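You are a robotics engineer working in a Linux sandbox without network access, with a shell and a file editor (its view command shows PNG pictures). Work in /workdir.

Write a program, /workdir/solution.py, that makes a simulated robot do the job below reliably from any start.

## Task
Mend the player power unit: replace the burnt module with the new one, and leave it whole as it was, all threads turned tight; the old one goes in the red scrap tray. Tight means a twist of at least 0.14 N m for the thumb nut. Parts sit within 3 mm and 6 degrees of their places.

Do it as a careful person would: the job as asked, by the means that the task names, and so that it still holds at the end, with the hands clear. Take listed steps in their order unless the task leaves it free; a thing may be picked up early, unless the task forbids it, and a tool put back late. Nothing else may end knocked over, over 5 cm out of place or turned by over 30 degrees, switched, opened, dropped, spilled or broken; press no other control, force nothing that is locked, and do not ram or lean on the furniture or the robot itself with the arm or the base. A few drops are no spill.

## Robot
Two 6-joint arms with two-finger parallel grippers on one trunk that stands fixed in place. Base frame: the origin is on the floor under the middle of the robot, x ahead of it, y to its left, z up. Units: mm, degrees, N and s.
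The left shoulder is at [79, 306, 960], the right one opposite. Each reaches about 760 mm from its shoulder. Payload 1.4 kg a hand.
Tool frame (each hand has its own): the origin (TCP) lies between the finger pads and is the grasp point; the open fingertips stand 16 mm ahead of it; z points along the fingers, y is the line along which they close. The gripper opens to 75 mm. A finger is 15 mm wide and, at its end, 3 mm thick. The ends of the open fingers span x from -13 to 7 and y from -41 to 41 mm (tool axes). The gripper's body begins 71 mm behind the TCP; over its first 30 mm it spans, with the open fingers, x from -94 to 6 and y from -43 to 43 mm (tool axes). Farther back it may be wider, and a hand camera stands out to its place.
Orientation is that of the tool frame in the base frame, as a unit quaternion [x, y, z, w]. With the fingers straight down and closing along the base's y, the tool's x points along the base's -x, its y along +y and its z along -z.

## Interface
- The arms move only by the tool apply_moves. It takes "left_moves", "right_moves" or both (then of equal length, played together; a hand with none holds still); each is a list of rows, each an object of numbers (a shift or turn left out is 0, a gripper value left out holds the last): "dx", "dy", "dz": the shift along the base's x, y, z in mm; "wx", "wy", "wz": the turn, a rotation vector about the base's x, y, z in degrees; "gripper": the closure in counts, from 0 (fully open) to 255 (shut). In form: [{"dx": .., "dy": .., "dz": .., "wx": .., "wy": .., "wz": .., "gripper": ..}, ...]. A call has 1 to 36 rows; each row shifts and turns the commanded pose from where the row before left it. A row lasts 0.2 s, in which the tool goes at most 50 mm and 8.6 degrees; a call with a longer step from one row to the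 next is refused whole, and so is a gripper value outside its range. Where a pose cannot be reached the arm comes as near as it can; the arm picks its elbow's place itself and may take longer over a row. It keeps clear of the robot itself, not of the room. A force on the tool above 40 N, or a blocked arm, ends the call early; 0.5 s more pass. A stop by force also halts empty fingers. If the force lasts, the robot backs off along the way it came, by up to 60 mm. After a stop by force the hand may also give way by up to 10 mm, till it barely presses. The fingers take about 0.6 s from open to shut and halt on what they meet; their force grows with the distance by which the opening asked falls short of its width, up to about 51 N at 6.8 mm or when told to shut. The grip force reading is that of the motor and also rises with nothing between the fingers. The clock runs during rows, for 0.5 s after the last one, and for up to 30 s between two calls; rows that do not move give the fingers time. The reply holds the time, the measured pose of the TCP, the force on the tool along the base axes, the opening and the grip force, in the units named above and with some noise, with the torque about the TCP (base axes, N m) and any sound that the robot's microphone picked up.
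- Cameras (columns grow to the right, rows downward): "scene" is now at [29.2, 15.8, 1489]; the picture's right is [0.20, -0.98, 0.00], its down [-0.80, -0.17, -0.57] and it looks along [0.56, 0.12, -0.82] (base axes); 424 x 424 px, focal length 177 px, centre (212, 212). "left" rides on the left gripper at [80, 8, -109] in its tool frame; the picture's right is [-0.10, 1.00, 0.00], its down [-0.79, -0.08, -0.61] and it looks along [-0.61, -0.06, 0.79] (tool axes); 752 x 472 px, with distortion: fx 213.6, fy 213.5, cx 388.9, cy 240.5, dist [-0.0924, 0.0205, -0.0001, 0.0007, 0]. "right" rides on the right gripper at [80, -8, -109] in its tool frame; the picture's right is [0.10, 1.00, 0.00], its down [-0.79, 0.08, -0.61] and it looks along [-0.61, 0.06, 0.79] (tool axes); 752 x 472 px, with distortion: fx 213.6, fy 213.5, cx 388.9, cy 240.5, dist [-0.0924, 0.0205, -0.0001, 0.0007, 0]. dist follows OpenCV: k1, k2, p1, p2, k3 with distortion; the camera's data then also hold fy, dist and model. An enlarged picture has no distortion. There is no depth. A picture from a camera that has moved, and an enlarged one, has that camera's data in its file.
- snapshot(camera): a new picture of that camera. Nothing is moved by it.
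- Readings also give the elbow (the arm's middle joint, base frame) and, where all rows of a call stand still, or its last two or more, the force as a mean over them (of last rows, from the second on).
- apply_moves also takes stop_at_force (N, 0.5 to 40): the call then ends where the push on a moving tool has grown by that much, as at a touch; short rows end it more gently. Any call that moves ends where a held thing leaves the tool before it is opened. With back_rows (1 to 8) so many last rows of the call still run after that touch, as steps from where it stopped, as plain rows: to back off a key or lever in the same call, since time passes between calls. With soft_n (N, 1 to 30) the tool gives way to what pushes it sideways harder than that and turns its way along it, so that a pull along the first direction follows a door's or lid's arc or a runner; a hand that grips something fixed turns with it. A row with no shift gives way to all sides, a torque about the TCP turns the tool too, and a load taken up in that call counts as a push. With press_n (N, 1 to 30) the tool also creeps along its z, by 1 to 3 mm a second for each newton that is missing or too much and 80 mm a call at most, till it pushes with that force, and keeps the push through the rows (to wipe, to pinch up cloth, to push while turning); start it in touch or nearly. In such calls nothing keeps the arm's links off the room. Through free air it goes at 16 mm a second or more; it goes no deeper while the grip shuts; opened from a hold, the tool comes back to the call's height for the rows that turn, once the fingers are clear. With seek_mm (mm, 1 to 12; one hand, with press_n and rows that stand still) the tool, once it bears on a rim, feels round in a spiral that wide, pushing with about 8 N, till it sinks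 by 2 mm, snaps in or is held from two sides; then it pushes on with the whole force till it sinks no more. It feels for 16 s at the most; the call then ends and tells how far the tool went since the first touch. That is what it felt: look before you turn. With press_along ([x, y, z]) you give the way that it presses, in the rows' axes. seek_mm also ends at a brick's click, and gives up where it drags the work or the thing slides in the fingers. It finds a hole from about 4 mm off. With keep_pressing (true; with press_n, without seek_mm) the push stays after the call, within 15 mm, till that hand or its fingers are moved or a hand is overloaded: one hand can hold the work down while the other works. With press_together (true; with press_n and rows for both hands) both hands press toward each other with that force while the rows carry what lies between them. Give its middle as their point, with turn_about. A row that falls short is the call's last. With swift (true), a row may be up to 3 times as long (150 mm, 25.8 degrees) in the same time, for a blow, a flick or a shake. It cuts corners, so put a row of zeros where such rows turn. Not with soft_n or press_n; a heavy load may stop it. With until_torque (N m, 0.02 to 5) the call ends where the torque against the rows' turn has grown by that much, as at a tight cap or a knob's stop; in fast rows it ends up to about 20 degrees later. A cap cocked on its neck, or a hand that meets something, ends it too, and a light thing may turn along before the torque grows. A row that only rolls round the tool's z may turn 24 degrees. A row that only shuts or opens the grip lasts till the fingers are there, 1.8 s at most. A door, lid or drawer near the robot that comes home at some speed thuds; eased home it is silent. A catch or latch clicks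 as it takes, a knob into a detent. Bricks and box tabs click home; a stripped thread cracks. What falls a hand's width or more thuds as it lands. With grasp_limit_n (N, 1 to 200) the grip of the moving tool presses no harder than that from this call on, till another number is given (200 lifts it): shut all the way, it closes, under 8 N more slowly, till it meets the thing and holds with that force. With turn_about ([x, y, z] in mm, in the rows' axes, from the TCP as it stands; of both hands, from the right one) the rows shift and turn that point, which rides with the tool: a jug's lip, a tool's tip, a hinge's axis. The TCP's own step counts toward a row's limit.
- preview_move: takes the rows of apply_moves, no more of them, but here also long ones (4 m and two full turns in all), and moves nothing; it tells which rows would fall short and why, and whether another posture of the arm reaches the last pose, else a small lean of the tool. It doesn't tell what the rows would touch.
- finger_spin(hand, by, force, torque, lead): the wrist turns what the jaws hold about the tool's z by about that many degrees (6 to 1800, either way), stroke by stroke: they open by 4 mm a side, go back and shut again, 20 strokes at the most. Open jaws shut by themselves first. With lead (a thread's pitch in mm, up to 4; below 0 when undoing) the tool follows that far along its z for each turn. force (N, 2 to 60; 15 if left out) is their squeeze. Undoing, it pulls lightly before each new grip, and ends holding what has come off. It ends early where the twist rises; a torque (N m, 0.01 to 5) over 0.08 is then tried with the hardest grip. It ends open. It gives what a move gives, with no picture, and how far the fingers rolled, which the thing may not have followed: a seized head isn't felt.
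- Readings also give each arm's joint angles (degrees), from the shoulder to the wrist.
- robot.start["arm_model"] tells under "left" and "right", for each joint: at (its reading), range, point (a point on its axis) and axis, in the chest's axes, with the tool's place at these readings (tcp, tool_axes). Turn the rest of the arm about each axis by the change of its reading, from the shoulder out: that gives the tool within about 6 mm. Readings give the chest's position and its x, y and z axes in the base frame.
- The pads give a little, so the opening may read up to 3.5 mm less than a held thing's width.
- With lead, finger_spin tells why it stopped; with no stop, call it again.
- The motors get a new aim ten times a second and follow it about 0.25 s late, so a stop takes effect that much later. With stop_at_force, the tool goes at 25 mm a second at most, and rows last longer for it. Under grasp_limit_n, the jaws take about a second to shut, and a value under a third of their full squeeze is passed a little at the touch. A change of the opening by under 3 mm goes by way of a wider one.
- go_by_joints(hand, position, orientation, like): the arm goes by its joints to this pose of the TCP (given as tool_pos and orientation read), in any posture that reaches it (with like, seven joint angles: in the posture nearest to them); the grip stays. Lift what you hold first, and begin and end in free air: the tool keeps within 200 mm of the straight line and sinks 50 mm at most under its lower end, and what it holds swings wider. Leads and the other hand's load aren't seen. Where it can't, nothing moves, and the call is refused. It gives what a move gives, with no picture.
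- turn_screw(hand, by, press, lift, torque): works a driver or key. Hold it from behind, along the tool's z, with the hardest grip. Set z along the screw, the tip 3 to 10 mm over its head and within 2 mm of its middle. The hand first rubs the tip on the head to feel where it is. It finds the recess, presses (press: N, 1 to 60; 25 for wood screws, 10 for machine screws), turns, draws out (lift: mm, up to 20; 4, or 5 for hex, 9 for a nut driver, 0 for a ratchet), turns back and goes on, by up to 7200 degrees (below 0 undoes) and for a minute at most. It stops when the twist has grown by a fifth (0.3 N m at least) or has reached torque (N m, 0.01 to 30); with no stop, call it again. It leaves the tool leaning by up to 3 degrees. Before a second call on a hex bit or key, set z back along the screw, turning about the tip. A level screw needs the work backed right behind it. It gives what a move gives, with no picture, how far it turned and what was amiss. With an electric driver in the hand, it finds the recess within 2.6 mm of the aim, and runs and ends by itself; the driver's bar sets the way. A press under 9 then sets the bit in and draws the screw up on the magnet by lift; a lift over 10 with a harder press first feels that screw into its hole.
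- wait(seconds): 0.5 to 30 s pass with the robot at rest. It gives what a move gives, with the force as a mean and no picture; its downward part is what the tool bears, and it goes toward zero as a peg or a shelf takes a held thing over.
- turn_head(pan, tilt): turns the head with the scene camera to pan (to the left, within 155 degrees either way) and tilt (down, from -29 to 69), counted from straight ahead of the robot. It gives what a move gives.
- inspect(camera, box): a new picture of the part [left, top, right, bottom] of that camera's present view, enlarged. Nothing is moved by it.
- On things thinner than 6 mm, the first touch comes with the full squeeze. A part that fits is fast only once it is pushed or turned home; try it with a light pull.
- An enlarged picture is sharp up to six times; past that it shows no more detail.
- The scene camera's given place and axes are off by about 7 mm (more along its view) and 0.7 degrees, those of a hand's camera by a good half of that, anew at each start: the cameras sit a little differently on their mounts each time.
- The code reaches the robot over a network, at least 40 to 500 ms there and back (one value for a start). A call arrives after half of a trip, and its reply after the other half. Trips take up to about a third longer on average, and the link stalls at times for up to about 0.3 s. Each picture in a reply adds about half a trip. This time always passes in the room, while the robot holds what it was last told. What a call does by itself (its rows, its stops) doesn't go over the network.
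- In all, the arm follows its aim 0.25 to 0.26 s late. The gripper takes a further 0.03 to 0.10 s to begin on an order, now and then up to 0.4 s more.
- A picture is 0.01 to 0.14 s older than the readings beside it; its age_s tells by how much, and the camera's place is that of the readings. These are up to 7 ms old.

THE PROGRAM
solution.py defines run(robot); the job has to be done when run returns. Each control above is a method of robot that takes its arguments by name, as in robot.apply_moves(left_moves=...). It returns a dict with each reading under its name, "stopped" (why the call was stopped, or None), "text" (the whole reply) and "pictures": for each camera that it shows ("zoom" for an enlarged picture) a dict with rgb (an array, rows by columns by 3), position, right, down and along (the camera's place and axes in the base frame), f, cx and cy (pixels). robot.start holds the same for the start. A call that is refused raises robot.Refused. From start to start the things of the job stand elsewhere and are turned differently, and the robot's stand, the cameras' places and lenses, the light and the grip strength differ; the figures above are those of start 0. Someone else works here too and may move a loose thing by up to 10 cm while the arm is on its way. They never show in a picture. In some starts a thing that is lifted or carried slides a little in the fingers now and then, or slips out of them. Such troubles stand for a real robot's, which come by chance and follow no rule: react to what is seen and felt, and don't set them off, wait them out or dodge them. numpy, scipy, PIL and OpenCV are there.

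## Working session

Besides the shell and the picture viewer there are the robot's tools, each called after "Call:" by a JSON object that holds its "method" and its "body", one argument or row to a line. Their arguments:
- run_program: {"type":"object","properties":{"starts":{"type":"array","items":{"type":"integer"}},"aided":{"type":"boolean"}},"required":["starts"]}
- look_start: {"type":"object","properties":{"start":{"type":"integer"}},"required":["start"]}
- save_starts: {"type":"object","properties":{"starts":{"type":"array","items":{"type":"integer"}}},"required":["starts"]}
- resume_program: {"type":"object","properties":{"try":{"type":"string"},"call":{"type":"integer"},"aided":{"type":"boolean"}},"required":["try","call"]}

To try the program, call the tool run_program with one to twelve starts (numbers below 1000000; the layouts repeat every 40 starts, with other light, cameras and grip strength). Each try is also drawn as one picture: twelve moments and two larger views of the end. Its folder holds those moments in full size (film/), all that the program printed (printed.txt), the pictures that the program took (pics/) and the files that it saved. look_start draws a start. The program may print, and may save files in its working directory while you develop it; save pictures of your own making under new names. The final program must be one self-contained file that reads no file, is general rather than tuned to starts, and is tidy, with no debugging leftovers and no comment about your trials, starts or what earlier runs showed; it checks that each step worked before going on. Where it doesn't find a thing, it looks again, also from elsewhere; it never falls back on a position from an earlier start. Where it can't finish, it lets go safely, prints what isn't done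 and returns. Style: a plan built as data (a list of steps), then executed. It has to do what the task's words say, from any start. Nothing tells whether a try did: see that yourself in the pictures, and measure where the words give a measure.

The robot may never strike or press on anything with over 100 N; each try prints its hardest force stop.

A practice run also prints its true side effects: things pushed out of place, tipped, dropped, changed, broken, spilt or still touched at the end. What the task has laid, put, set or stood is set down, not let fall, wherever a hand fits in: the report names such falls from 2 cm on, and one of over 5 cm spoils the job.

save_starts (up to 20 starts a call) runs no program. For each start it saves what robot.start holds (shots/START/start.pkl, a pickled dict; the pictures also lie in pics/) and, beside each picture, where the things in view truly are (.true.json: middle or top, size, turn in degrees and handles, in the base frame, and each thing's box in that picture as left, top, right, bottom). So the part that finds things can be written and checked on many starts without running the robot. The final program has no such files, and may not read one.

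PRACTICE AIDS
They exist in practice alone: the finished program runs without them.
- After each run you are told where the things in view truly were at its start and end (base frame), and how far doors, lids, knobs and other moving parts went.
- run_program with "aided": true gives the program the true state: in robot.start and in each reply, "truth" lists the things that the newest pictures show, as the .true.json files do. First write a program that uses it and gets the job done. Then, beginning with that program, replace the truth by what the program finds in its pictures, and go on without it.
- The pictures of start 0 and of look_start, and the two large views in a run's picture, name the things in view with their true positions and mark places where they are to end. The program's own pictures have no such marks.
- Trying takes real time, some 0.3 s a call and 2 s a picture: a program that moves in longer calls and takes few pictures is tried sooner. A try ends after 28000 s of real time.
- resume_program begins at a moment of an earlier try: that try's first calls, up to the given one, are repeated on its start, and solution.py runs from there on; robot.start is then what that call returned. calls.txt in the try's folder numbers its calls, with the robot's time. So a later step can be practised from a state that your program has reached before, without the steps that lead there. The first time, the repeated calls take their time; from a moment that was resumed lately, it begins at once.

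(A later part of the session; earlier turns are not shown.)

```bash
cd /workdir; sed -n '/===== 12/,$p' runs/037_start1/log.txt | grep -v " v[0-9]*_\|turn_nut" | sed 's/F \[[^]]*\]//; s/ op [0-9.]*//' | awk '/tighten/ && /Mz/ {for(i=1;i<=NF;i++) if($i=="Mz") printf "%s ", $(i+1); next} {print}' | cut -c1-260 | grep -v "settle<\|grip<" | head -80; grep -c "rub_in<" runs/037_start1/log.txt; grep "off .* lower" runs/037_start1/log.txt | cut -c1-120
```

```text
===== 12 ('screw_on', 'right nut') 817.4 #463 20:00:19 cpu 192
823.1 #464 l travel<close_in U [-168.6   16.9   42.2]    
832.1 #471 l shift<pick U [-167.2   18.1   22.6]    
837.8 #474 l travel<offer U [79.3 -0.6 93. ]    
843.0 #480 l gauge<offer U [58.8 -0.6 78.3]    
843.7 #481 l gauge<offer U [57.1  0.3 69.1]    
844.7 #482 l sink<lower U [57.6 -0.5 64. ]    
845.5 #483 l sink<lower U [57.3  0.  61.1]    
846.4 #484 l sink<lower U [57.2  0.  61.1]    
      off right nut lower [-23.65   0.31  -2.49] tilt 0.1 [([55.0, -0.0, 59.0], 1, 3.0)]
847.3 #485 l shift<gauge U [57.  -1.5 76.9]    
848.3 #486 l gauge<offer U [78.8  1.6 77.4]    
853.2 #492 l sink<lower U [79.8  0.1 69.3]    
854.2 #493 l sink<lower U [79.9 -1.1 66.1]    
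855.2 #494 l sink<lower U [80.  -1.1 65.9]    
      off right nut lower [ 0.71 -1.14  4.86] tilt 0.4 [([78.0, -0.0, 64.0], 0, 3.0)]
856.4 #495 l push<screw_on U [80.3 -1.3 66.1]  lead -1.1  
      off right nut see_nut [ 0.01 -0.15  3.89] tilt 0.1 [([78.0, -0.0, 64.0], 0, 3.0)]
      off right nut see_nut [ 0.02 -0.12  2.09] tilt 0.1 [([78.0, -0.0, 62.0], 0, -64.0)]
      off right nut see_nut [ 0.1  -0.13  0.47] tilt 0.1 [([78.0, -0.0, 60.0], 0, -137.0)]
-0.03 0.01 0.01 -0.02 0.06 0.01 0.0 0.01 0.03 0.03 0.04 0.02 0.01 0.0 0.0 0.01 -0.02 0.0 -0.03 0.01       off right nut see_nut [ 0.02 -0.14  0.15] tilt 0.1 [([78.0, 1.0, 59.0], 0, 67.0)]
0.02 -0.01 -0.03 0.04 0.03 0.26 0.25 0.33 0.06 0.03       off right nut see_nut [ 0.21 -0.05 -0.78] tilt 0.3 [([78.0, 0.0, 59.0], 0, -33.0)]
977.1 #563 l shift<screw_on U [76.8  0.5 94.1]    
===== 13 ('screw_on', 'left nut') 977.1 #563 20:04:47 cpu 207
980.8 #564 l travel<close_in U [-162.1  -37.3   43. ]    
989.3 #570 l shift<pick U [-164.   -35.3   21.2]    
994.7 #573 l travel<offer U [-79.3   1.7  92.2]    
1000.4 #579 l gauge<offer U [-53.5  -0.6  77. ]    
1001.2 #580 l gauge<offer U [-54.5   0.1  67.7]    
1002.2 #581 l sink<lower U [-53.8  -0.6  62.3]    
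1003.0 #582 l sink<lower U [-54.7  -0.3  60.4]    
1004.0 #583 l sink<lower U [-54.1  -0.2  60.5]    
      off left nut lower [23.53 -0.1  -1.68] tilt 0.2 [([78.0, 0.0, 59.0], 0, -33.0)]
1005.0 #584 l shift<gauge U [-54.1  -1.3  76.3]    
1006.2 #585 l gauge<offer U [-78.8  -0.2  76.3]    
1009.7 #589 l sink<lower U [-77.3  -0.7  68.3]    
1010.6 #590 l sink<lower U [-76.6  -1.3  65.4]    
1011.6 #591 l sink<lower U [-76.6  -1.3  65.3]    
      off left nut lower [ 2.07 -0.79  4.75] tilt 0.3 [([78.0, 0.0, 59.0], 0, -33.0)]
1012.8 #592 l push<screw_on U [-76.3  -1.1  65.4]  lead -1.0  
      off left nut see_nut [ 0.29 -0.18  3.86] tilt 0.2 [([78.0, 0.0, 59.0], 0, -33.0)]
      off left nut see_nut [ 0.17 -0.2   1.99] tilt 0.2 [([77.0, 0.0, 59.0], 0, -33.0)]
      off left nut see_nut [ 0.2  -0.21 -0.01] tilt 0.1 [([77.0, 0.0, 59.0], 0, -33.0)]
0.01 -0.01 -0.02 0.02 0.01 0.03 0.04 0.03 0.05 0.02 0.02 0.01 0.0 0.02 0.05 0.03 0.01 0.03 0.01       off left nut see_nut [ 0.26 -0.23  0.69] tilt 0.3 [([78.0, 0.0, 59.0], 0, -33.0)]
0.03 -0.02 0.02 -0.02 0.22 0.25 0.27 0.03 0.02       off left nut see_nut [ 0.27 -0.21 -0.89] tilt 0.1 [([77.0, 0.0, 59.0], 0, -33.0)]
1137.6 #657 l shift<screw_on U [-77.3   0.7  91.5]    
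===== 14 ('put_back',) 1137.6 #657 20:10:20 cpu 224
1140.6 #658 l travel<stand_back U [-186.  -192.7  224.5]    
1146.8 #663 l travel<close_in U [ 1.6  0.8 96.9]    
1152.5 #669 l push<slide_unit U [-0.5  0.7 60.9]  lead 4.6  
1154.1 #670 l slide_unit<put_back U [33.7 -3.2 65.9]  lead 4.8  
1156.1 #671 l slide_unit<put_back U [59.9 -9.5 72.9]  lead 5.0  
1159.5 #672 l slide_unit<put_back U [102.9  13.3  61.8]  lead 5.9  
1160.8 #673 l push<slide_unit U [99.4 13.2 61.7]    
1162.9 #675 l shift<slide_unit U [-1.8  0.7 90.5]    
===== 15 ('stand_clear',) 1162.9 #676 20:11:19 cpu 228
1167.7 #677 l travel<stand_back U [-345.2  -62.6  225. ]    
===== end 16 1167.7 #677
0
      off new module lower [-0.35  0.24 -0.41] tilt 0.1 [([-20.0, -6.0, 21.0], 0)]
      off heat sink lower [ 0.29  0.12 -1.17] tilt 0.1 [([-20.0, -5.0, 31.0], 0)]
      off clamp lower [ 0.28 -0.11  0.73] tilt 0.2 [([-19.0, -7.0, 39.0], 0)]
      off cover lower [ 0.51  0.62 -0.17] tilt 0.3 [([0.0, 0.0, 43.0], 0), ([124.0, 304.0, 15.0], 0)]
      off right nut lower [-23.65   0.31  -2.49] tilt 0.1 [([55.0, -0.0, 59.0], 1, 3.0)]
      off right nut lower [ 0.71 -1.14  4.86] tilt 0.4 [([78.0, -0.0, 64.0], 0, 3.0)]
      off left nut lower [23.53 -0.1  -1.68] tilt 0.2 [([78.0, 0.0, 59.0], 0, -33.0)]
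      off left nut lower [ 2.07 -0.79  4.75] tilt 0.3 [([78.0, 0.0, 59.0], 0, -33.0)]
```

```bash
cd /workdir; ls; wc -l src/*.py dev/*.py; cat build.sh stub.sh; cat solution.py | head -30
```

```text
build.sh
dev
mont.py
pics
runs
shots
solution.py
src
start0
stub.sh
tab.py
v.png
   157 src/10_geometry.py
   231 src/20_vision.py
   178 src/30_things.py
   105 src/35_search.py
    90 src/40_world.py
   179 src/50_arm.py
   188 src/60_bench.py
   263 src/70_planner.py
   216 src/80_hands.py
   349 src/85_job.py
    46 src/90_run.py
    22 dev/bs.py
    42 dev/bundle.py
    50 dev/core.py
    45 dev/dl.py
    74 dev/dl2.py
     4 dev/ed.py
    68 dev/ef.py
    29 dev/ex.py
    96 dev/harness.py
    40 dev/kin.py
    12 dev/lay.py
    27 dev/ms.py
    20 dev/nuts.py
    45 dev/plan40.py
    29 dev/shapes.py
    12 dev/t1.py
    22 dev/t10.py
    13 dev/t11.py
    21 dev/t12.py
    33 dev/t13.py
    11 dev/t14.py
    10 dev/t15.py
     9 dev/t16.py
     9 dev/t17.py
    12 dev/t18.py
     8 dev/t19.py
     7 dev/t2.py
    25 dev/t20.py
    13 dev/t21.py
    15 dev/t22.py
     7 dev/t23.py
    11 dev/t24.py
    21 dev/t25.py
    17 dev/t26.py
     7 dev/t27.py
    14 dev/t28.py
     7 dev/t29.py
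    13 dev/t3.py
    17 dev/t4.py
     6 dev/t5.py
    12 dev/t6.py
     8 dev/t7.py
     9 dev/t8.py
     6 dev/t9.py
  2980 total
#!/bin/sh
# final program from the sources
cd /workdir; cat src/[0-9]*.py > solution.py; python3 -c "import ast;ast.parse(open('solution.py').read())" && wc solution.py
#!/bin/sh
# dev stub; $1 = state pkl to resume from
cd /workdir; R=None; [ -n "$1" ] && R="'/workdir/$1'"
cat > solution.py <<F
import sys; sys.path.insert(0,'/workdir/dev')
from harness import *
def run(robot): Dev(robot,$R).go(upto=${2:-99},tries=2)
F
import sys; sys.path.insert(0,'/workdir/dev')
from harness import *
core.ATTEMPTS=7
def run(robot):
    d=Dev(robot); n=start_no()
    plans={1000:{2:2,3:1,12:2,13:1}, 1002:{4:1,5:1,6:1,7:1,8:1,9:1,10:1,11:1}}
    if n in plans: dropper(d,plans[n],n)
    d.go(tries=2)
```

```bash
cd /workdir; cat src/10_geometry.py src/20_vision.py
```

```text
from collections import namedtuple
from functools import lru_cache
from itertools import cycle, product

import cv2
import numpy as np
from scipy import ndimage
from scipy.spatial import ConvexHull, distance
from scipy.spatial.transform import Rotation


class Setback(Exception):
    """A step did not work; the message says what was seen or felt."""


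# ---------------------------------------------------------------- geometry

def rot(x=0.0, y=0.0, z=0.0):
    """Rotation matrix of a rotation vector in degrees."""
    return cv2.Rodrigues(np.radians([x, y, z]))[0]


def rotvec(R):
    return np.degrees(Rotation.from_matrix(R[:3, :3]).as_rotvec())


def pose(p=(0, 0, 0), R=None):
    T = np.eye(4)
    T[:3, 3] = p
    if R is not None:
        T[:3, :3] = R
    return T


def flat(x, y, z, yaw=0.0):
    return pose((x, y, z), rot(z=yaw))


def inv(T):
    return pose(-T[:3, :3].T @ T[:3, 3], T[:3, :3].T)


def apply(T, points):
    return np.asarray(points, float) @ T[:3, :3].T + T[:3, 3]


def twist(T):
    """Shift and rotation vector of a small motion."""
    return np.r_[T[:3, 3], rotvec(T)]


def untwist(v):
    return pose(v[:3], rot(*v[3:]))


def shifted(T, dx=0.0, dy=0.0, dz=0.0):
    return pose((dx, dy, dz)) @ T


def turned(T, R, pivot):
    return pose(pivot, R) @ pose(-np.asarray(pivot)) @ T


def apart(A, B):
    """Distance and angle between two poses."""
    return norm(A[:3, 3] - B[:3, 3]), norm(rotvec(inv(A) @ B))


def blend(A, B, share):
    turn = rot(*(share * rotvec(B[:3, :3] @ A[:3, :3].T)))
    return pose(A[:3, 3] + share * (B[:3, 3] - A[:3, 3]), turn @ A[:3, :3])


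def yaw_of(T):
    return np.degrees(np.arctan2(T[1, 0], T[0, 0]))


def tilt_of(T):
    return np.degrees(np.arccos(np.clip(T[2, 2], -1, 1)))


def wrap(angle):
    return (angle + 180) % 360 - 180


def norm(v):
    return float(np.linalg.norm(v))


def downward(x, y, z, yaw=0.0, lean=0.0):
    """Tool pose with the fingers down, the camera behind and the tips leaning ahead by lean."""
    return pose((x, y, z), rot(z=yaw) @ rot(y=180 - lean))


JOINT_STIFFNESS = np.array([80.0, 80.0, 80.0, 10.0, 10.0, 10.0])       # N m per radian


class Linkage:
    """Closed-form kinematics of one arm.

    Joints: heading, shoulder, elbow, wrist pitch, wrist yaw, roll.
    """

    def __init__(self, model, chest):
        points = np.array(model["point"]) + chest
        at, limits = np.array(model["at"]), np.array(model["range"])
        used = [0, 1, 3, 4, 5, 6]
        side = np.sign(model["axis"][0][2])
        sign, zero = np.array([side, 1, 1, 1, side, side]), np.array([0, 0, 0, 0, 90, 0])
        self.low, self.high = np.sort((limits[used].T - zero) * sign, axis=0)
        q = (at[used] - zero) * sign
        self.base = np.r_[points[0, :2], points[1, 2]]
        shoulder, elbow, wrist, knuckle = (points[[1, 3, 4, 5]] - self.base) @ rot(z=q[0])
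        self.offset = shoulder[0]
        self.upper, self.fore = norm(elbow - shoulder), norm(wrist - elbow)
        self.bend = np.degrees(np.arctan2(*(wrist - elbow)[::2])) - q[1] - q[2]
        self.wrist = (knuckle - wrist) @ rot(y=q[1:4].sum())[:, 2]
        self.hand = np.zeros(3)
        self.hand = apply(inv(self.forward(q)), np.array(model["tcp"]) + chest)

    def joints_at(self, q):
        """Places of the elbow, the wrist and the knuckle (the wrist's yaw joint)."""
        a = np.radians([q[1], q[1] + q[2] + self.bend, q[1] + q[2] + q[3]])
        lengths = np.array([self.upper, self.fore, self.wrist])
        r, z = self.offset + np.cumsum(lengths * np.sin(a)), np.cumsum(lengths * np.cos(a))
        heading = np.radians(q[0])
        return self.base + np.c_[r * np.cos(heading), r * np.sin(heading), z]

    def forward(self, q):
        R = rot(z=q[0]) @ rot(y=q[1] + q[2] + q[3]) @ rot(x=q[4]) @ rot(z=q[5])
        return pose(self.joints_at(q)[2] + R @ self.hand, R)

    def inverse(self, T):
        """Joints for a tool pose; beyond reach the elbow comes out below its limit."""
        knuckle = T[:3, 3] - T[:3, :3] @ self.hand - self.base
        heading = np.degrees(np.arctan2(knuckle[1], knuckle[0]))
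        M = rot(z=-heading) @ T[:3, :3]
        pitch = np.arctan2(M[0, 2], M[2, 2]) % (2 * np.pi)
        yaw, roll = np.degrees([-np.arcsin(np.clip(M[1, 2], -1, 1)), np.arctan2(M[1, 0], M[1, 1])])
        r = np.hypot(*knuckle[:2]) - self.offset - self.wrist * np.sin(pitch)
        z = knuckle[2] - self.wrist * np.cos(pitch)
        cosine = (r * r + z * z - self.upper ** 2 - self.fore ** 2) / (2 * self.upper * self.fore)
        fold = np.arccos(np.clip(cosine, -1, 1)) - max(cosine - 1, 0) * 3
        shoulder = np.degrees(np.arctan2(r, z) - np.arctan2(self.fore * np.sin(fold),
                                                             self.upper + self.fore * np.cos(fold)))
        elbow = np.degrees(fold) - self.bend
        return np.array([heading, shoulder, elbow, np.degrees(pitch) - shoulder - elbow, yaw, roll])

    def give(self, q, force):
        """Degrees by which the soft joints must be aimed ahead for the tool to push with this force."""
        place = self.forward(q)[:3, 3]
        levers = np.array([self.forward(q + 0.01 * e)[:3, 3] - place for e in np.eye(6)]) / np.radians(10)
        return np.degrees(levers @ force / JOINT_STIFFNESS)

    def margin(self, q):
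        """Degrees that are left to the nearest joint limit or to the stretched elbow."""
        return min((q - self.low).min(), (self.high - q).min(), (q[2] + self.bend - 22) / 2)


# ---------------------------------------------------------------- edge models and their fit to a picture

UP = np.array([0.0, 0.0, 1.0])
LIGHT = np.ones(3) / 3                  # colour steps across an edge, from outside to inside
ORANGE = np.array([0.7, 0.0, -0.7])
GREEN = np.array([-0.35, 0.7, -0.35])
RED = np.array([0.7, -0.35, -0.35])
BLUE = np.array([-0.5, 0.0, 0.7])
CREAM = np.array([0.0, 0.3, 0.7])
ANY = np.zeros(3)


def rectangle(x0, x1, y0, y1):
    return np.array([(x0, y0), (x1, y0), (x1, y1), (x0, y1)], float)


def octagon(x, y, cut):
    half = np.array([(x - cut, -y), (x, cut - y), (x, y - cut), (x - cut, y)], float)
    return np.r_[half, -half]


def stadium(x, radius):
    a = np.radians(np.linspace(-90, 90, 7))
    half = np.c_[x + radius * np.cos(a), radius * np.sin(a)]
    return np.r_[half, -half]


def circle(x, y, radius, corners=20):
    a = np.arange(corners) * 2 * np.pi / corners
    return np.c_[x + radius * np.cos(a), y + radius * np.sin(a)]


class Solid:
    """A convex body, as the planes that bound it."""

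    def __init__(self, corners):
        self.planes = np.unique(ConvexHull(corners).equations.round(4), axis=0)

    @classmethod
    def prism(cls, outline, z0, z1):
        return cls([(x, y, z) for x, y in outline for z in (z0, z1)])

    def crossing(self, eye, points, grow):
        """Where the rays from eye (0) through the points (1) enter the body; inf for a miss."""
        height = self.planes[:, :3] @ eye + self.planes[:, 3] - grow
        slope = (points - eye) @ self.planes[:, :3].T + 1e-9
        at = -height / slope
        enter = np.where(slope < 0, at, -np.inf).max(1)
        leave = np.where(slope > 0, at, np.inf).min(1)
        return np.where((enter < leave) & (leave > 0), enter, np.inf)


class Shape:
    """Points along the edges of a thing, and the solids that can hide them."""

    def __init__(self, step=2.0, grain=4.0, period=0.0):
        self.step, self.solids = step, []
        self.period = period                    # after which its pattern repeats along x
        self.grain = grain                      # a fit finds its way from about this far off
        self.edges = np.zeros((0, 6, 3))        # point, tangent, inward, two face normals, colour step

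    def edge(self, a, b, inward, colour, faces=(UP, UP), step=None):
        """With two like faces it is a painted line, else it counts where it is the outline."""
        a, b = np.array(a, float), np.array(b, float)
        count = max(1, int(norm(b - a) / (step or self.step)))
        rows = [(a + (b - a) * (i + 0.5) / count, (b - a) / norm(b - a), inward, *faces, colour)
                for i in range(count)]
        self.edges = np.concatenate([self.edges, np.array(rows, float)])
        return self

    def patch(self, outline, z, colour, step=None, face=UP):
        """A level area; outlines run counter-clockwise."""
        for a, b in zip(outline, np.roll(outline, -1, 0)):
            self.edge((*a, z), (*b, z), np.cross(UP, (*(b - a), 0)), colour, (face, face), step)
        return self

    def prism(self, outline, z0, z1, colour=None, bevel=0.0):
        """An upright body; without a colour it only hides what lies behind it."""
        sides = (np.roll(outline, -1, 0) - outline)[:, ::-1] * (1, -1)
        sides /= np.linalg.norm(sides, axis=1)[:, None]
        before = np.roll(sides, 1, 0)
        mitre = (sides + before) / (1 + (sides * before).sum(1))[:, None]
        levels = [(z0, bevel), (z0 + bevel, 0), (z1 - bevel, 0), (z1, bevel)] if bevel else [(z0, 0), (z1, 0)]
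        rings = [np.c_[outline - inset * mitre, np.full(len(outline), z)] for z, inset in levels]
        self.solids.append(Solid(np.concatenate(rings)))
        if colour is None:
            return self
        for i, (side, other) in enumerate(zip(np.c_[sides, 0 * sides[:, 0]], np.c_[before, 0 * sides[:, 0]])):
            faces = [-UP, side - UP, side, side + UP, UP] if bevel else [-UP, side, UP]
            for ring, below, above in zip(rings, faces, faces[1:]):
                self.edge(ring[i], ring[(i + 1) % len(ring)], -below - above, colour, (below, above))
            self.edge((*outline[i], z0 + bevel), (*outline[i], z1 - bevel), -side - other, colour, (side, other))
        return self

    def visible(self, T, blockers=()):
        """The edge points that show; T and the blockers' poses are in the camera's frame."""
        eye = inv(T)[:3, 3]
        facing = np.einsum("nij,nj->ni", self.edges[:, 3:5], eye - self.edges[:, 0]) > 0
        painted = (self.edges[:, 3] == self.edges[:, 4]).all(1)
        shown = np.where(painted, facing[:, 0], facing[:, 0] != facing[:, 1])
        edges, painted = self.edges[shown], painted[shown]
        shown = np.ones(len(edges), bool)
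        for solid in self.solids:
            shown &= solid.crossing(eye, edges[:, 0], -0.2) > np.where(painted, 0.997, 1e6)
        for solid, place in blockers:
            to_solid = inv(place)
            shown &= solid.crossing(to_solid[:3, 3], apply(to_solid @ T, edges[:, 0]), 0.8) > 1
        return edges[shown]


class View:
    """An enlarged (and so undistorted) picture with the camera's place as it was given."""

    def __init__(self, picture, camera):
        self.camera, self.rgb, self.focal = camera, picture["rgb"], picture["f"]
        self.centre = np.array([picture["cx"], picture["cy"]]) - 0.5
        u, _, vt = np.linalg.svd(np.array([picture["right"], picture["down"], picture["along"]]).T)
        self.given = pose(picture["position"], u @ vt)
        self.smooth = cv2.GaussianBlur(self.rgb.astype(np.float32), (0, 0), 0.8) + 20

    def project(self, points):
        return points[..., :2] / np.maximum(points[..., 2:], 1) * self.focal + self.centre

    def inside(self, pixels, border=0):
        size = np.array(self.rgb.shape[1::-1])
        return ((pixels >= border) & (pixels <= size - 1 - border)).all(-1)

    def sample(self, pixels):
        pixels = pixels.astype(np.float32)
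        return cv2.remap(self.smooth, pixels[..., 0], pixels[..., 1], cv2.INTER_LINEAR,
                         borderMode=cv2.BORDER_REPLICATE)

    def edge_candidates(self, pixels, normals, colours, reach):
        """Offsets and strengths of the colour steps that lie across each edge point."""
        offsets = np.arange(-reach - 2, reach + 3.0)
        lines = pixels[:, None] + normals[:, None] * offsets[:, None]
        aside = 1.5 * normals[:, None, ::-1] * (1, -1)
        profile = self.sample(lines - aside) + self.sample(lines) + self.sample(lines + aside)
        level = (profile[:, 2:] + profile[:, :-2]) / 4 + profile.mean(1, keepdims=True) / 2
        change = (profile[:, 2:] - profile[:, :-2]) / level
        response = np.where(colours.any(1)[:, None], (change * colours[:, None]).sum(-1),
                            np.sqrt((change ** 2).mean(-1)))
        a, b, c = response[:, :-2], response[:, 1:-1], response[:, 2:]
        peak = (b > a) & (b >= c) & (b > 0.04)
        fine = np.where(peak, 0.5 * (a - c) / np.minimum(a - 2 * b + c, -1e-6), 0)
        return offsets[2:-2] + fine, np.where(peak, b / (np.abs(b) + 0.15), 0)


Fit = namedtuple("Fit", "pose score count information")


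def fit_shape(view, shape, expected, spread, blockers=(), start=None, reaches=(3, 1.5, 0.8, 0.5), thin=1):
    """Pose of a shape in the camera's frame that lays its edges on the picture's.

    spread is the covariance of the expected pose in the shape's own frame. The score is the
    share of the visible edge points that found an edge.
    """
    T = expected if start is None else start
    stiffness = np.linalg.inv(spread)
    for reach in reaches:
        edges = shape.visible(T, blockers)[::thin]
        edges = edges[view.inside(view.project(apply(T, edges[:, 0])), 4)]
        if len(edges) < 6:
            return Fit(T, 0.0, 0, np.zeros((6, 6)))
        points = edges[:, 0]
        seen = apply(T, points)
        pixels, scale = view.project(seen), view.focal / np.median(seen[:, 2])
        normals = (view.project(apply(T, points + 0.1 * edges[:, 1])) - pixels)[:, ::-1] * (1, -1)
        inward = view.project(apply(T, points + 0.1 * edges[:, 2])) - pixels
        normals *= (np.sign((normals * inward).sum(1)) / (np.linalg.norm(normals, axis=1) + 1e-9))[:, None]
        offsets, strength = view.edge_candidates(pixels, normals, edges[:, 5], int(max(reach * scale, 2)) + 1)
        trust = min(1.0, 30 / len(points)) / max(0.2 * scale, 0.5, 0.3 * reach * scale) ** 2
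        for share in (0.7, 0.7, 0.5, 0.4, 0.4):
            seen = apply(T, points)
            misses = offsets - ((view.project(seen) - pixels) * normals).sum(1)[:, None]
            weights = strength / (1 + (misses / max(share * reach * scale, 0.6)) ** 2) ** 2
            best = np.arange(len(points)), weights.argmax(1)
            miss, weight = misses[best], weights[best] * trust
            slope = np.c_[normals, -(normals * seen[:, :2]).sum(1) / seen[:, 2]] * view.focal / seen[:, 2:]
            slope = slope @ T[:3, :3]
            jacobian = np.c_[slope, np.radians(np.cross(points, slope))]
            information = (jacobian.T * weight) @ jacobian
            pull = (jacobian.T * weight) @ miss + stiffness @ twist(inv(T) @ expected)
            T = T @ untwist(np.linalg.solve(information + stiffness, pull))
    tolerance = max(0.7 * reaches[-1], 0.0035 * np.ptp(points, axis=0).max())
    found = (weight > 0) & (np.abs(miss) < max(1.0, tolerance * scale))
    return Fit(T, found.mean(), len(points), information)


def doubts(shape, T, spread):
    """Independent errors of one sigma as twists, and by how many mm each moves the edges across the view."""
    points = shape.edges[::5, 0]
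    seen = apply(T, points)
    moves = np.concatenate([np.broadcast_to(np.eye(3), (len(points), 3, 3)),
                            np.radians(np.cross(np.eye(3), points[:, None]))], 1) @ T[:3, :3].T
    rays = seen / np.linalg.norm(seen, axis=1, keepdims=True)
    root = np.linalg.cholesky(spread)
    across = root.T @ np.cross(moves, rays[:, None])
    squares, modes = np.linalg.eigh(np.einsum("nik,njk->ij", across, across) / len(points))
    return (root @ modes).T[::-1], np.sqrt(np.abs(squares))[::-1]


def search_shape(view, shape, expected, spread, blockers=(), most=120):
    """The best fit within the spread: a rough pass over a grid of starts, then hops from the best to a better."""
    errors, sizes = doubts(shape, expected, spread)
    thin = max(1, len(shape.visible(expected)) // 70)

    def best_from(starts, reach):
        if len(starts) > 4:
            rough = [fit_shape(view, shape, expected, spread, blockers, T, (reach, 2), thin) for T in starts]
            starts = [fit.pose for fit in sorted(rough, key=merit)[-4:]]
        return max((fit_shape(view, shape, expected, spread, blockers, T) for T in starts), key=merit)

    step = max(shape.grain, np.sqrt(np.pi * 9 * sizes[0] * sizes[1] / most))
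    grid = np.mgrid[-15:16, -15:16].reshape(2, -1).T * step / sizes[:2]
    best = best_from([expected @ untwist(cell @ errors[:2]) for cell in grid if norm(cell) <= 3], step)
    hops = [(shape.period * count, 0, 0, 0, 0, 0) for count in (1, 2) if shape.period]
    hops += [error / size * length for error, size in zip(errors, sizes)
             for length in shape.grain * np.array([0.7, 1.5]) if length < 3 * size]
    while hops and best.score < 0.95:
        hopped = best_from([best.pose @ untwist(np.multiply(hop, side)) for hop in hops for side in (1, -1)], shape.grain)
        if merit(hopped) < merit(best) + 0.01:
            break
        best = hopped
    return best


def merit(fit):
    return fit.score * fit.count / (fit.count + 10)
```

```bash
cd /workdir; cat src/30_things.py src/35_search.py
```

```text
# ---------------------------------------------------------------- the things of the job
# Each thing's frame lies under its middle, x along its length; the cover's is that of the unit.

BENCH_HEIGHT = 750.0
NUTS = ("left nut", "right nut")
STUDS = (-78.0, 78.0)
SOCKET = (-20.0, -6.0)
TRANSFORMER = (29.0, 8.0, 28.4)
TRAY_FLOOR = 4.0
NUT_DISC = (0.0, 0.0, 9.0)
PINCH = flat(0, 0, -11)                 # from the middle of the fingertips' pads to the TCP


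def fingers_shape(opening):
    """The outline of both fingertips as the hand's camera sees it, in the tool's frame."""
    shape, facing = Shape(1.5), np.array([0.6, 0, -0.8])
    outline = np.array([(-24.1, 0, -8), (-4.9, 0, 15.4), (6.3, 0, 16), (7, 2.5, 16), (6.6, 7.8, -10.8), (7.3, 11.8, -22)])
    for side in (1, -1):
        corners = (outline + (0, opening / 2, 0)) * (1, side, 1)
        for a, b, step in zip(corners, corners[1:], (1.5, 1.5, 0.5, 1.5, 1.5)):
            shape.edge(a, b, (0, side, -1), ANY, (facing, facing), step)
    return shape


def finger_solids(opening):
    tip = [(-5, 0, 16), (7, 0, 16), (-5, 3, 16), (7, 3, 16)]
    knee = [(-27, 0, -11), (7, 0, -11), (-27, 8, -11), (7, 8, -11)]
    root = [(-85, 0, -71), (7, 0, -71), (-85, 30, -71), (7, 30, -71)]
    return [Solid((np.array(corners) + (0, opening / 2, 0)) * (1, side, 1))
            for side in (1, -1) for corners in (tip + knee, knee + root)]


@lru_cache
def hand_points(opening):
    """Points on the gripper and its camera, each with the room that it needs."""
    points = []
    for z in (16, 9, 2, -5, -12, -21, -30, -40, -50):
        front, thickness, room = (np.interp(-z, (-16, 11, 50), v) for v in ((-5, -27, -65), (3, 8, 22), (1, 2, 6)))
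        points += [(x, side * (opening / 2 + y), z, room) for x in np.linspace(front, 7, 2 + int(-front / 11))
                   for y in (0, thickness) for side in (1, -1)]
    points += [(x, y, z, 5) for x in (-94, -69, -44, -19, 6) for y in (-43, 0, 43) for z in (-71, -101)]
    points += [(x, y, z, 5) for x, z in ((97, -96), (110, -114), (63, -122), (30, -135)) for y in (-29, 0, 29)]
    return np.array(points + [(-44, 0, -125, 45)], float)


def cover_shape():
    shape = Shape(period=8).patch(rectangle(-88, 88, -49, 49), 36, LIGHT)
    for side in (1, -1):
        for x in range(-60, 61, 8):
            shape.patch(rectangle(x - 1.5, x + 1.5, 30 * side - 11, 30 * side + 11), 36, -LIGHT, step=7)
        shape.patch(side * np.array([(-56, -9.2), (-34, -9.2), (-45, 9.5)]), 36, -LIGHT, step=1.5)
    return shape.prism(rectangle(-22, 22, -6, 6), 36, 54).prism(rectangle(-88, 88, -49, 49), 0, 35.9)


def nut_shape():
    shape = Shape(1.2).prism(circle(0, 0, 10.8), 4, 14, ORANGE, 0.4).patch(circle(0, 0, 3.1, 12), 14, ANY, 1.5)
    shape.prism(circle(0, 0, 6, 16), 0, 4, ORANGE)
    return shape.patch(circle(0, 0, 3.75, 16), 0, ANY, 1.5, -UP).patch(circle(0, 0, 5.8, 24), 0, ANY, 1.5, -UP)


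def clamp_shape():
    shape = Shape(1.5).prism(stadium(26.4, 5.55), 8.5, 12, CREAM).prism(octagon(13.3, 5.55, 0.8), 11, 17.8, CREAM, 0.6)
    for side in (1, -1):
        shape.prism(circle(26.3 * side, 0, 5.65, 12), 0, 8.5, CREAM)
    return shape


def sink_shape():
    shape = Shape(1.5, grain=2, period=4.41).prism(rectangle(-18.5, 18.5, -12.6, 12.6), 0, 5.8, ANY)
    for x in np.arange(-4, 5) * 4.41:
        fin = rectangle(x - 0.98, x + 0.98, -12.55, 12.55)
        shape.prism(fin, 5.8, 12.65).patch(fin, 12.7, LIGHT, step=3)
    return shape


def module_shape(colour):
    shape = Shape(1.5).prism(octagon(16, 10, 0.8), 4, 14, colour, 0.6).patch(rectangle(-14.7, -9.7, -9.5, 9.5), 14, LIGHT)
    for x in np.arange(-5.5, 6) * 2.54:
        for side in (1, -1):
            face = np.array([0, side, 0.0])
            for edge in (1, -1):
                shape.edge((x + 0.4 * edge, 7.6 * side, 0), (x + 0.4 * edge, 7.6 * side, 3), (-edge, 0, 0), LIGHT, (face, face), 3)
    return shape


def tray_shape():
    shape = Shape(3).patch(octagon(50, 45, 5), 19.5, RED).prism(rectangle(-44, 44, -39, 39), 0, TRAY_FLOOR)
    for side in (1, -1):
        shape.prism(side * rectangle(43, 50, -45, 45), 0, 19.4).prism(side * rectangle(-50, 50, 38, 45), 0, 19.4)
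    return shape


def pad_shape():
    return Shape(2).prism(rectangle(-28, 28, -22, 22), 0, 9, RED + LIGHT)


def leaflet_solid():
    """The leaflet on its stand and the space behind it, from the near left corner of its foot."""
    return Solid([(x, y, z) for y in (-425, 5) for x, z in ((-8, 0), (320, 0), (185, 270), (320, 270))])


def case_shape():
    board = 10.1
    shape = Shape().patch(rectangle(-67.8, 67.8, -36.7, 36.7), board, ORANGE)
    shape.patch(rectangle(-37.4, -30, -27.4, -19.1), board, -ORANGE, step=1.5)
    shape.patch(rectangle(22.3, 40, -4.1, 19.8), 28.4, GREEN)
    for *sides, top in ((19.4, 43.5, -8.2, 24.4, 28.35), (44.3, 63.2, -33.3, -28.3, 16.7), (-66.3, -55.4, -33.2, -21.2, 20)):
        shape.prism(rectangle(*sides), board, top)
    for x, y, top, radius in ((10.1, 29.3, 20.9, 4.15), (54.3, 24.2, 25.1, 5.1), (56.4, 10.1, 26, 5.6),
                              (54.3, -4, 22.2, 4.8), (24.15, -24.1, 21, 3.4)):
        shape.prism(circle(x, y, radius, 12), board, top - 0.6).patch(circle(x, y, 0.74 * radius, 10), top, LIGHT)
    for outline, top in ((rectangle(-66, -59, 3, 18), 21.6), (circle(-63, -8, 4.5, 8), 17.6), (rectangle(-58, 2, 23, 35), 21.6)):
        shape.prism(outline, board, top)
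    for side in (1, -1):
        shape.prism(circle(78 * side, 0, 5, 6), 5, 50.5, ORANGE).prism(circle(78 * side, 0, 2.5, 8), 50.5, 61)
        shape.prism(circle(SOCKET[0] + 26 * side, SOCKET[1], 4.7, 8), board, 38)
        shape.prism(rectangle(-88, 88, 45.4 * side - 0.9, 45.4 * side + 0.9), 3, 11.1)
        shape.edge((-88, 46.3 * side, 11.1), (88, 46.3 * side, 11.1), (0, -side, -1), ANY, ((0, side, 0), UP), 4)
        shape.edge((88 * side, -44, 3), (88 * side, 44, 3), (-side, 0, 0), ANY, step=4)
    return shape.prism(rectangle(-88, 88, -44, 44), 0, 2.9).prism(rectangle(-67, 67, -36, 36), 2.9, board - 0.3)


Mark = namedtuple("Mark", "colour strength point area")  # a spot by which a thing is told from the bench
Grip = namedtuple("Grip", "depth yaw lean width")        # the pinch's depth under the top, and the hand's turn
Seat = namedtuple("Seat", "place rest inside entry lift snaps")
# Heights over the seat: it lies loose at rest, is surely in below inside, meets its mate at entry and is free at lift.


class Thing:
    """A loose thing: how it looks, how it is held, where it belongs and where it is believed to be."""

    def __init__(self, name, shape, size, mark, turns, grip=None, seat=None, weight=0.0):
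        self.name, self.shape, self.size = name, shape, np.array(size, float)
        self.mark, self.grip, self.seat, self.weight = mark, grip, seat, weight
        self.turns = turns                  # yaws that make no difference to it
        self.round = len(turns) > 2
        self.corners = np.array(list(product((-0.5, 0.5), (-0.5, 0.5), (0, 1)))) * size
        self.middle = self.corners.mean(0)
        self.solids = shape.solids if max(size) > 80 else [Solid(self.corners)]
        steps = [np.linspace(-0.5, 0.5, int(length // 20) + 2) for length in size[:2]]
        self.outline = np.array(list(product(*steps, (0, 1)))) * size
        self.on, self.place = ("unit", seat.place) if seat else (None, None)
        self.seen_by = None                 # the camera that gave its place
        self.last_known = None              # where it was when it was lost
        self.width = None                   # across the fingers that hold it

    def grip_pose(self, turn=0, lean=None):
        """The tool's pose in the thing's frame for the usual grip."""
        depth, yaw, usual_lean, _ = self.grip
        return downward(0, 0, self.size[2] - depth, yaw + turn, usual_lean if lean is None else lean) @ PINCH


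def make_things():
    half, round_about = (0, 180), range(0, 360, 30)
    module = (32, 20, 14)
    module_grip, module_seat = Grip(1.2, 0, 15, 20), Seat(flat(*SOCKET, 14.1), 1.5, 3, 4, 30, True)
    things = [Thing(name, nut_shape(), (21.6, 21.6, 14), Mark(ORANGE, 0.45, (0, 0, 8), (150, 1200)), round_about,
                    Grip(5, 0, 0, 21.5), Seat(flat(x, 0, 52), 5, 6.4, 9, 17, False)) for name, x in zip(NUTS, STUDS)]
    things += [
        Thing("case", case_shape(), (176, 93, 61), Mark(ORANGE, 0.4, (0, 0, 10), (1800, 14000)), (0,),
              seat=Seat(np.eye(4), 0, 0, 0, 0, False)),
        Thing("cover", cover_shape(), (176, 98, 54), Mark(ORANGE, 0.22, (45, 0, 36), (40, 400)), half,
              Grip(8, 90, 15, 44), Seat(flat(0, 0, 16), 0, 4, 10.5, 52, False), weight=2.2),
        Thing("clamp", clamp_shape(), (64, 11.2, 18), Mark(CREAM, 0.45, (0, 0, 12), (350, 2600)), half,
              Grip(1.5, 0, 15, 11.1), Seat(flat(*SOCKET, 30), 2.5, 5, 8, 20, True)),
        Thing("heat sink", sink_shape(), (37, 25.2, 13), Mark(LIGHT, 0.3, (0, 0, 10), (300, 2400)), half,
              Grip(3, 0, 15, 25), Seat(flat(*SOCKET, 25), 0, 1.7, 3, 22, False)),
        Thing("burnt module", module_shape(ANY), module, Mark(LIGHT, 0.45, (-12, 0, 14), (30, 300)), (0,),
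              module_grip, module_seat),
        Thing("new module", module_shape(BLUE), module, Mark(-ORANGE, 0.35, (1, 0, 9), (150, 2000)), (0,),
              module_grip, module_seat),
        Thing("tray", tray_shape(), (100, 90, 20), Mark(RED, 0.4, (0, 0, 12), (5000, 14000)), half),
        Thing("pad", pad_shape(), (56, 44, 9), Mark(LIGHT, 0.5, (0, 0, 7), (1800, 4500)), half)]
    things = {thing.name: thing for thing in things}
    things["new module"].on = None
    return things


# ---------------------------------------------------------------- finding things on the bench

FACES = (np.eye(3), rot(x=90), rot(x=-90), rot(x=180))  # upright, on either long side, upside down


class BenchMap:
    """A picture laid out on the bench's plane; rows run along x and columns along y."""

    CORNER, PIXEL, SIZE = np.array([200.0, -560.0]), 1.5, (400, 880)

    def __init__(self, view, camera, height):
        self.eye, self.height = camera[:3, 3], height
        seen = apply(inv(camera), self.point(np.moveaxis(np.indices(self.SIZE), 0, -1)))
        pixels = view.project(seen)
        self.shown = view.inside(pixels, 1) & (seen[..., 2] > 1)
        self.picture = view.sample(pixels)
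        coarse = np.where(self.shown[..., None], self.picture, np.median(self.picture[self.shown], 0))[::4, ::4]
        ground = cv2.medianBlur(np.ascontiguousarray(coarse.clip(0, 255).astype(np.uint8)), 41)
        self.contrast = np.log(self.picture / cv2.resize(ground, self.SIZE[::-1])) * self.shown[..., None]

    def point(self, cells):
        xy = self.CORNER + self.PIXEL * np.asarray(cells)
        return np.concatenate([xy, np.full(xy.shape[:-1] + (1,), self.height)], -1)

    def raised(self, point, height):
        """Where the line of sight to a point of the map is that high over the bench."""
        return point + (self.eye - point) * height / (self.eye[2] - self.height)

    def blobs(self, colour, strength, area):
        """The cells of each patch that stands out from the bench in this colour."""
        mask = cv2.morphologyEx(np.uint8(self.contrast @ colour > strength), cv2.MORPH_CLOSE, np.ones((3, 3)))
        count, labels, stats, _ = cv2.connectedComponentsWithStats(mask)
        return [np.argwhere(labels == i) for i in range(1, count)
                if area[0] < stats[i, cv2.CC_STAT_AREA] * self.PIXEL ** 2 < area[1]]

    def spots(self, mark):
        return [self.point(cells.mean(0)) for cells in self.blobs(mark.colour, mark.strength, mark.area)]

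    def front_edge(self, behind, y0, y1):
        """x of the longest straight step in brightness that runs along the bench ahead of the robot."""
        columns = slice(*((np.array([y0, y1]) - self.CORNER[1]) / self.PIXEL).astype(int))
        level = np.log(cv2.GaussianBlur(self.picture.mean(2), (0, 0), 1.5))[:, columns]
        steps = np.abs(level[4:] - level[:-4]) * (self.shown[4:] & self.shown[:-4])[:, columns]
        profile = np.percentile(ndimage.maximum_filter1d(steps, 5, axis=0), 30, axis=1)
        x = self.CORNER[0] + self.PIXEL * (np.arange(len(profile)) + 2)
        profile[x > behind] = 0
        return x[profile >= 0.6 * profile.max()].max()

    def paper_corner(self, edge, right_of):
        """The near left corner of a big pale thing that stands behind the edge, if there is one."""
        points, level = self.point(np.moveaxis(np.indices(self.SIZE), 0, -1)), self.picture.min(2)
        strip = self.shown & (points[..., 0] > edge) & (points[..., 0] < edge + 200)
        pale = strip & (points[..., 1] < right_of) & (level > 1.5 * np.percentile(level[strip], 25))
        pale &= level > 0.75 * self.picture.max(2)
        labels, _ = ndimage.label(ndimage.binary_opening(pale, np.ones((9, 9))))
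        areas = np.bincount(labels.ravel(), minlength=2)[1:] * self.PIXEL ** 2
        if areas.max() < 6000:
            return None
        x, y, _ = points[labels == areas.argmax() + 1].T
        return np.percentile(x, 0.5), np.percentile(y, 99.5)


def resting_turns(thing):
    """For each face on which it can lie, the turns that a search starts from."""
    big = thing.size.max() > 80
    step = np.degrees(5 / norm(thing.size[:2] / 2 + np.abs(thing.mark.point[:2]) * big))
    span = 360 if len(thing.turns) == 1 or big and any(thing.mark.point[:2]) else 180
    yaws = np.linspace(0, span, int(span / step), endpoint=False)
    return [[rot(z=yaw) @ face for yaw in (yaws[:1] if thing.round and abs(face[2, 2]) > 0.5 else yaws)]
            for face in (FACES[:1] if big else FACES)]


def lowest(thing, T):
    return apply(T, thing.corners)[:, 2].min()


def levelled(thing, T):
    """The pose in which it lies flat on a face, or None if it leans."""
    axis = np.abs(T[2, :3]).argmax()
    turn = np.degrees(np.cross(T[:3, axis] * np.sign(T[2, axis]), UP))
    return turned(T, rot(*turn), apply(T, thing.middle)) if norm(turn) < 12 else None


def recognise(view, camera, bench_map, thing, spot, rise=0.0, blockers=()):
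    """The best fit of a thing whose mark shows at this spot of the map."""
    back, thin, faces = inv(camera), max(1, len(thing.shape.edges) // 250), resting_turns(thing)
    tilt = 14 if len(faces) > 1 else 2
    sigmas, fine = (8, 8, 10, tilt, tilt, 12), []

    def lying(R):
        mark = R @ thing.mark.point
        return pose(bench_map.raised(spot, rise + mark[2] - lowest(thing, pose(R=R))) - mark, R)

    def fit(guess, sigmas, **options):
        turn = np.kron(np.eye(2), guess[:3, :3].T)
        return fit_shape(view, thing.shape, back @ guess, turn @ np.diag(np.square(sigmas)) @ turn.T, **options)

    for turns in faces:
        rough = [(fit(guess, (6, 6, 3, 3, 3, 8), reaches=(4, 2), thin=thin), guess) for guess in map(lying, turns)]
        fine += [fit(guess, sigmas, blockers=blockers, start=first.pose)
                 for first, guess in sorted(rough, key=lambda pair: merit(pair[0]))[-max(3, 6 // len(faces)):]]
    best = max(fine, key=merit).pose
    return max((fit(camera @ best @ flat(0, 0, 0, yaw), sigmas, blockers=blockers) for yaw in (0, 180)), key=merit)
```

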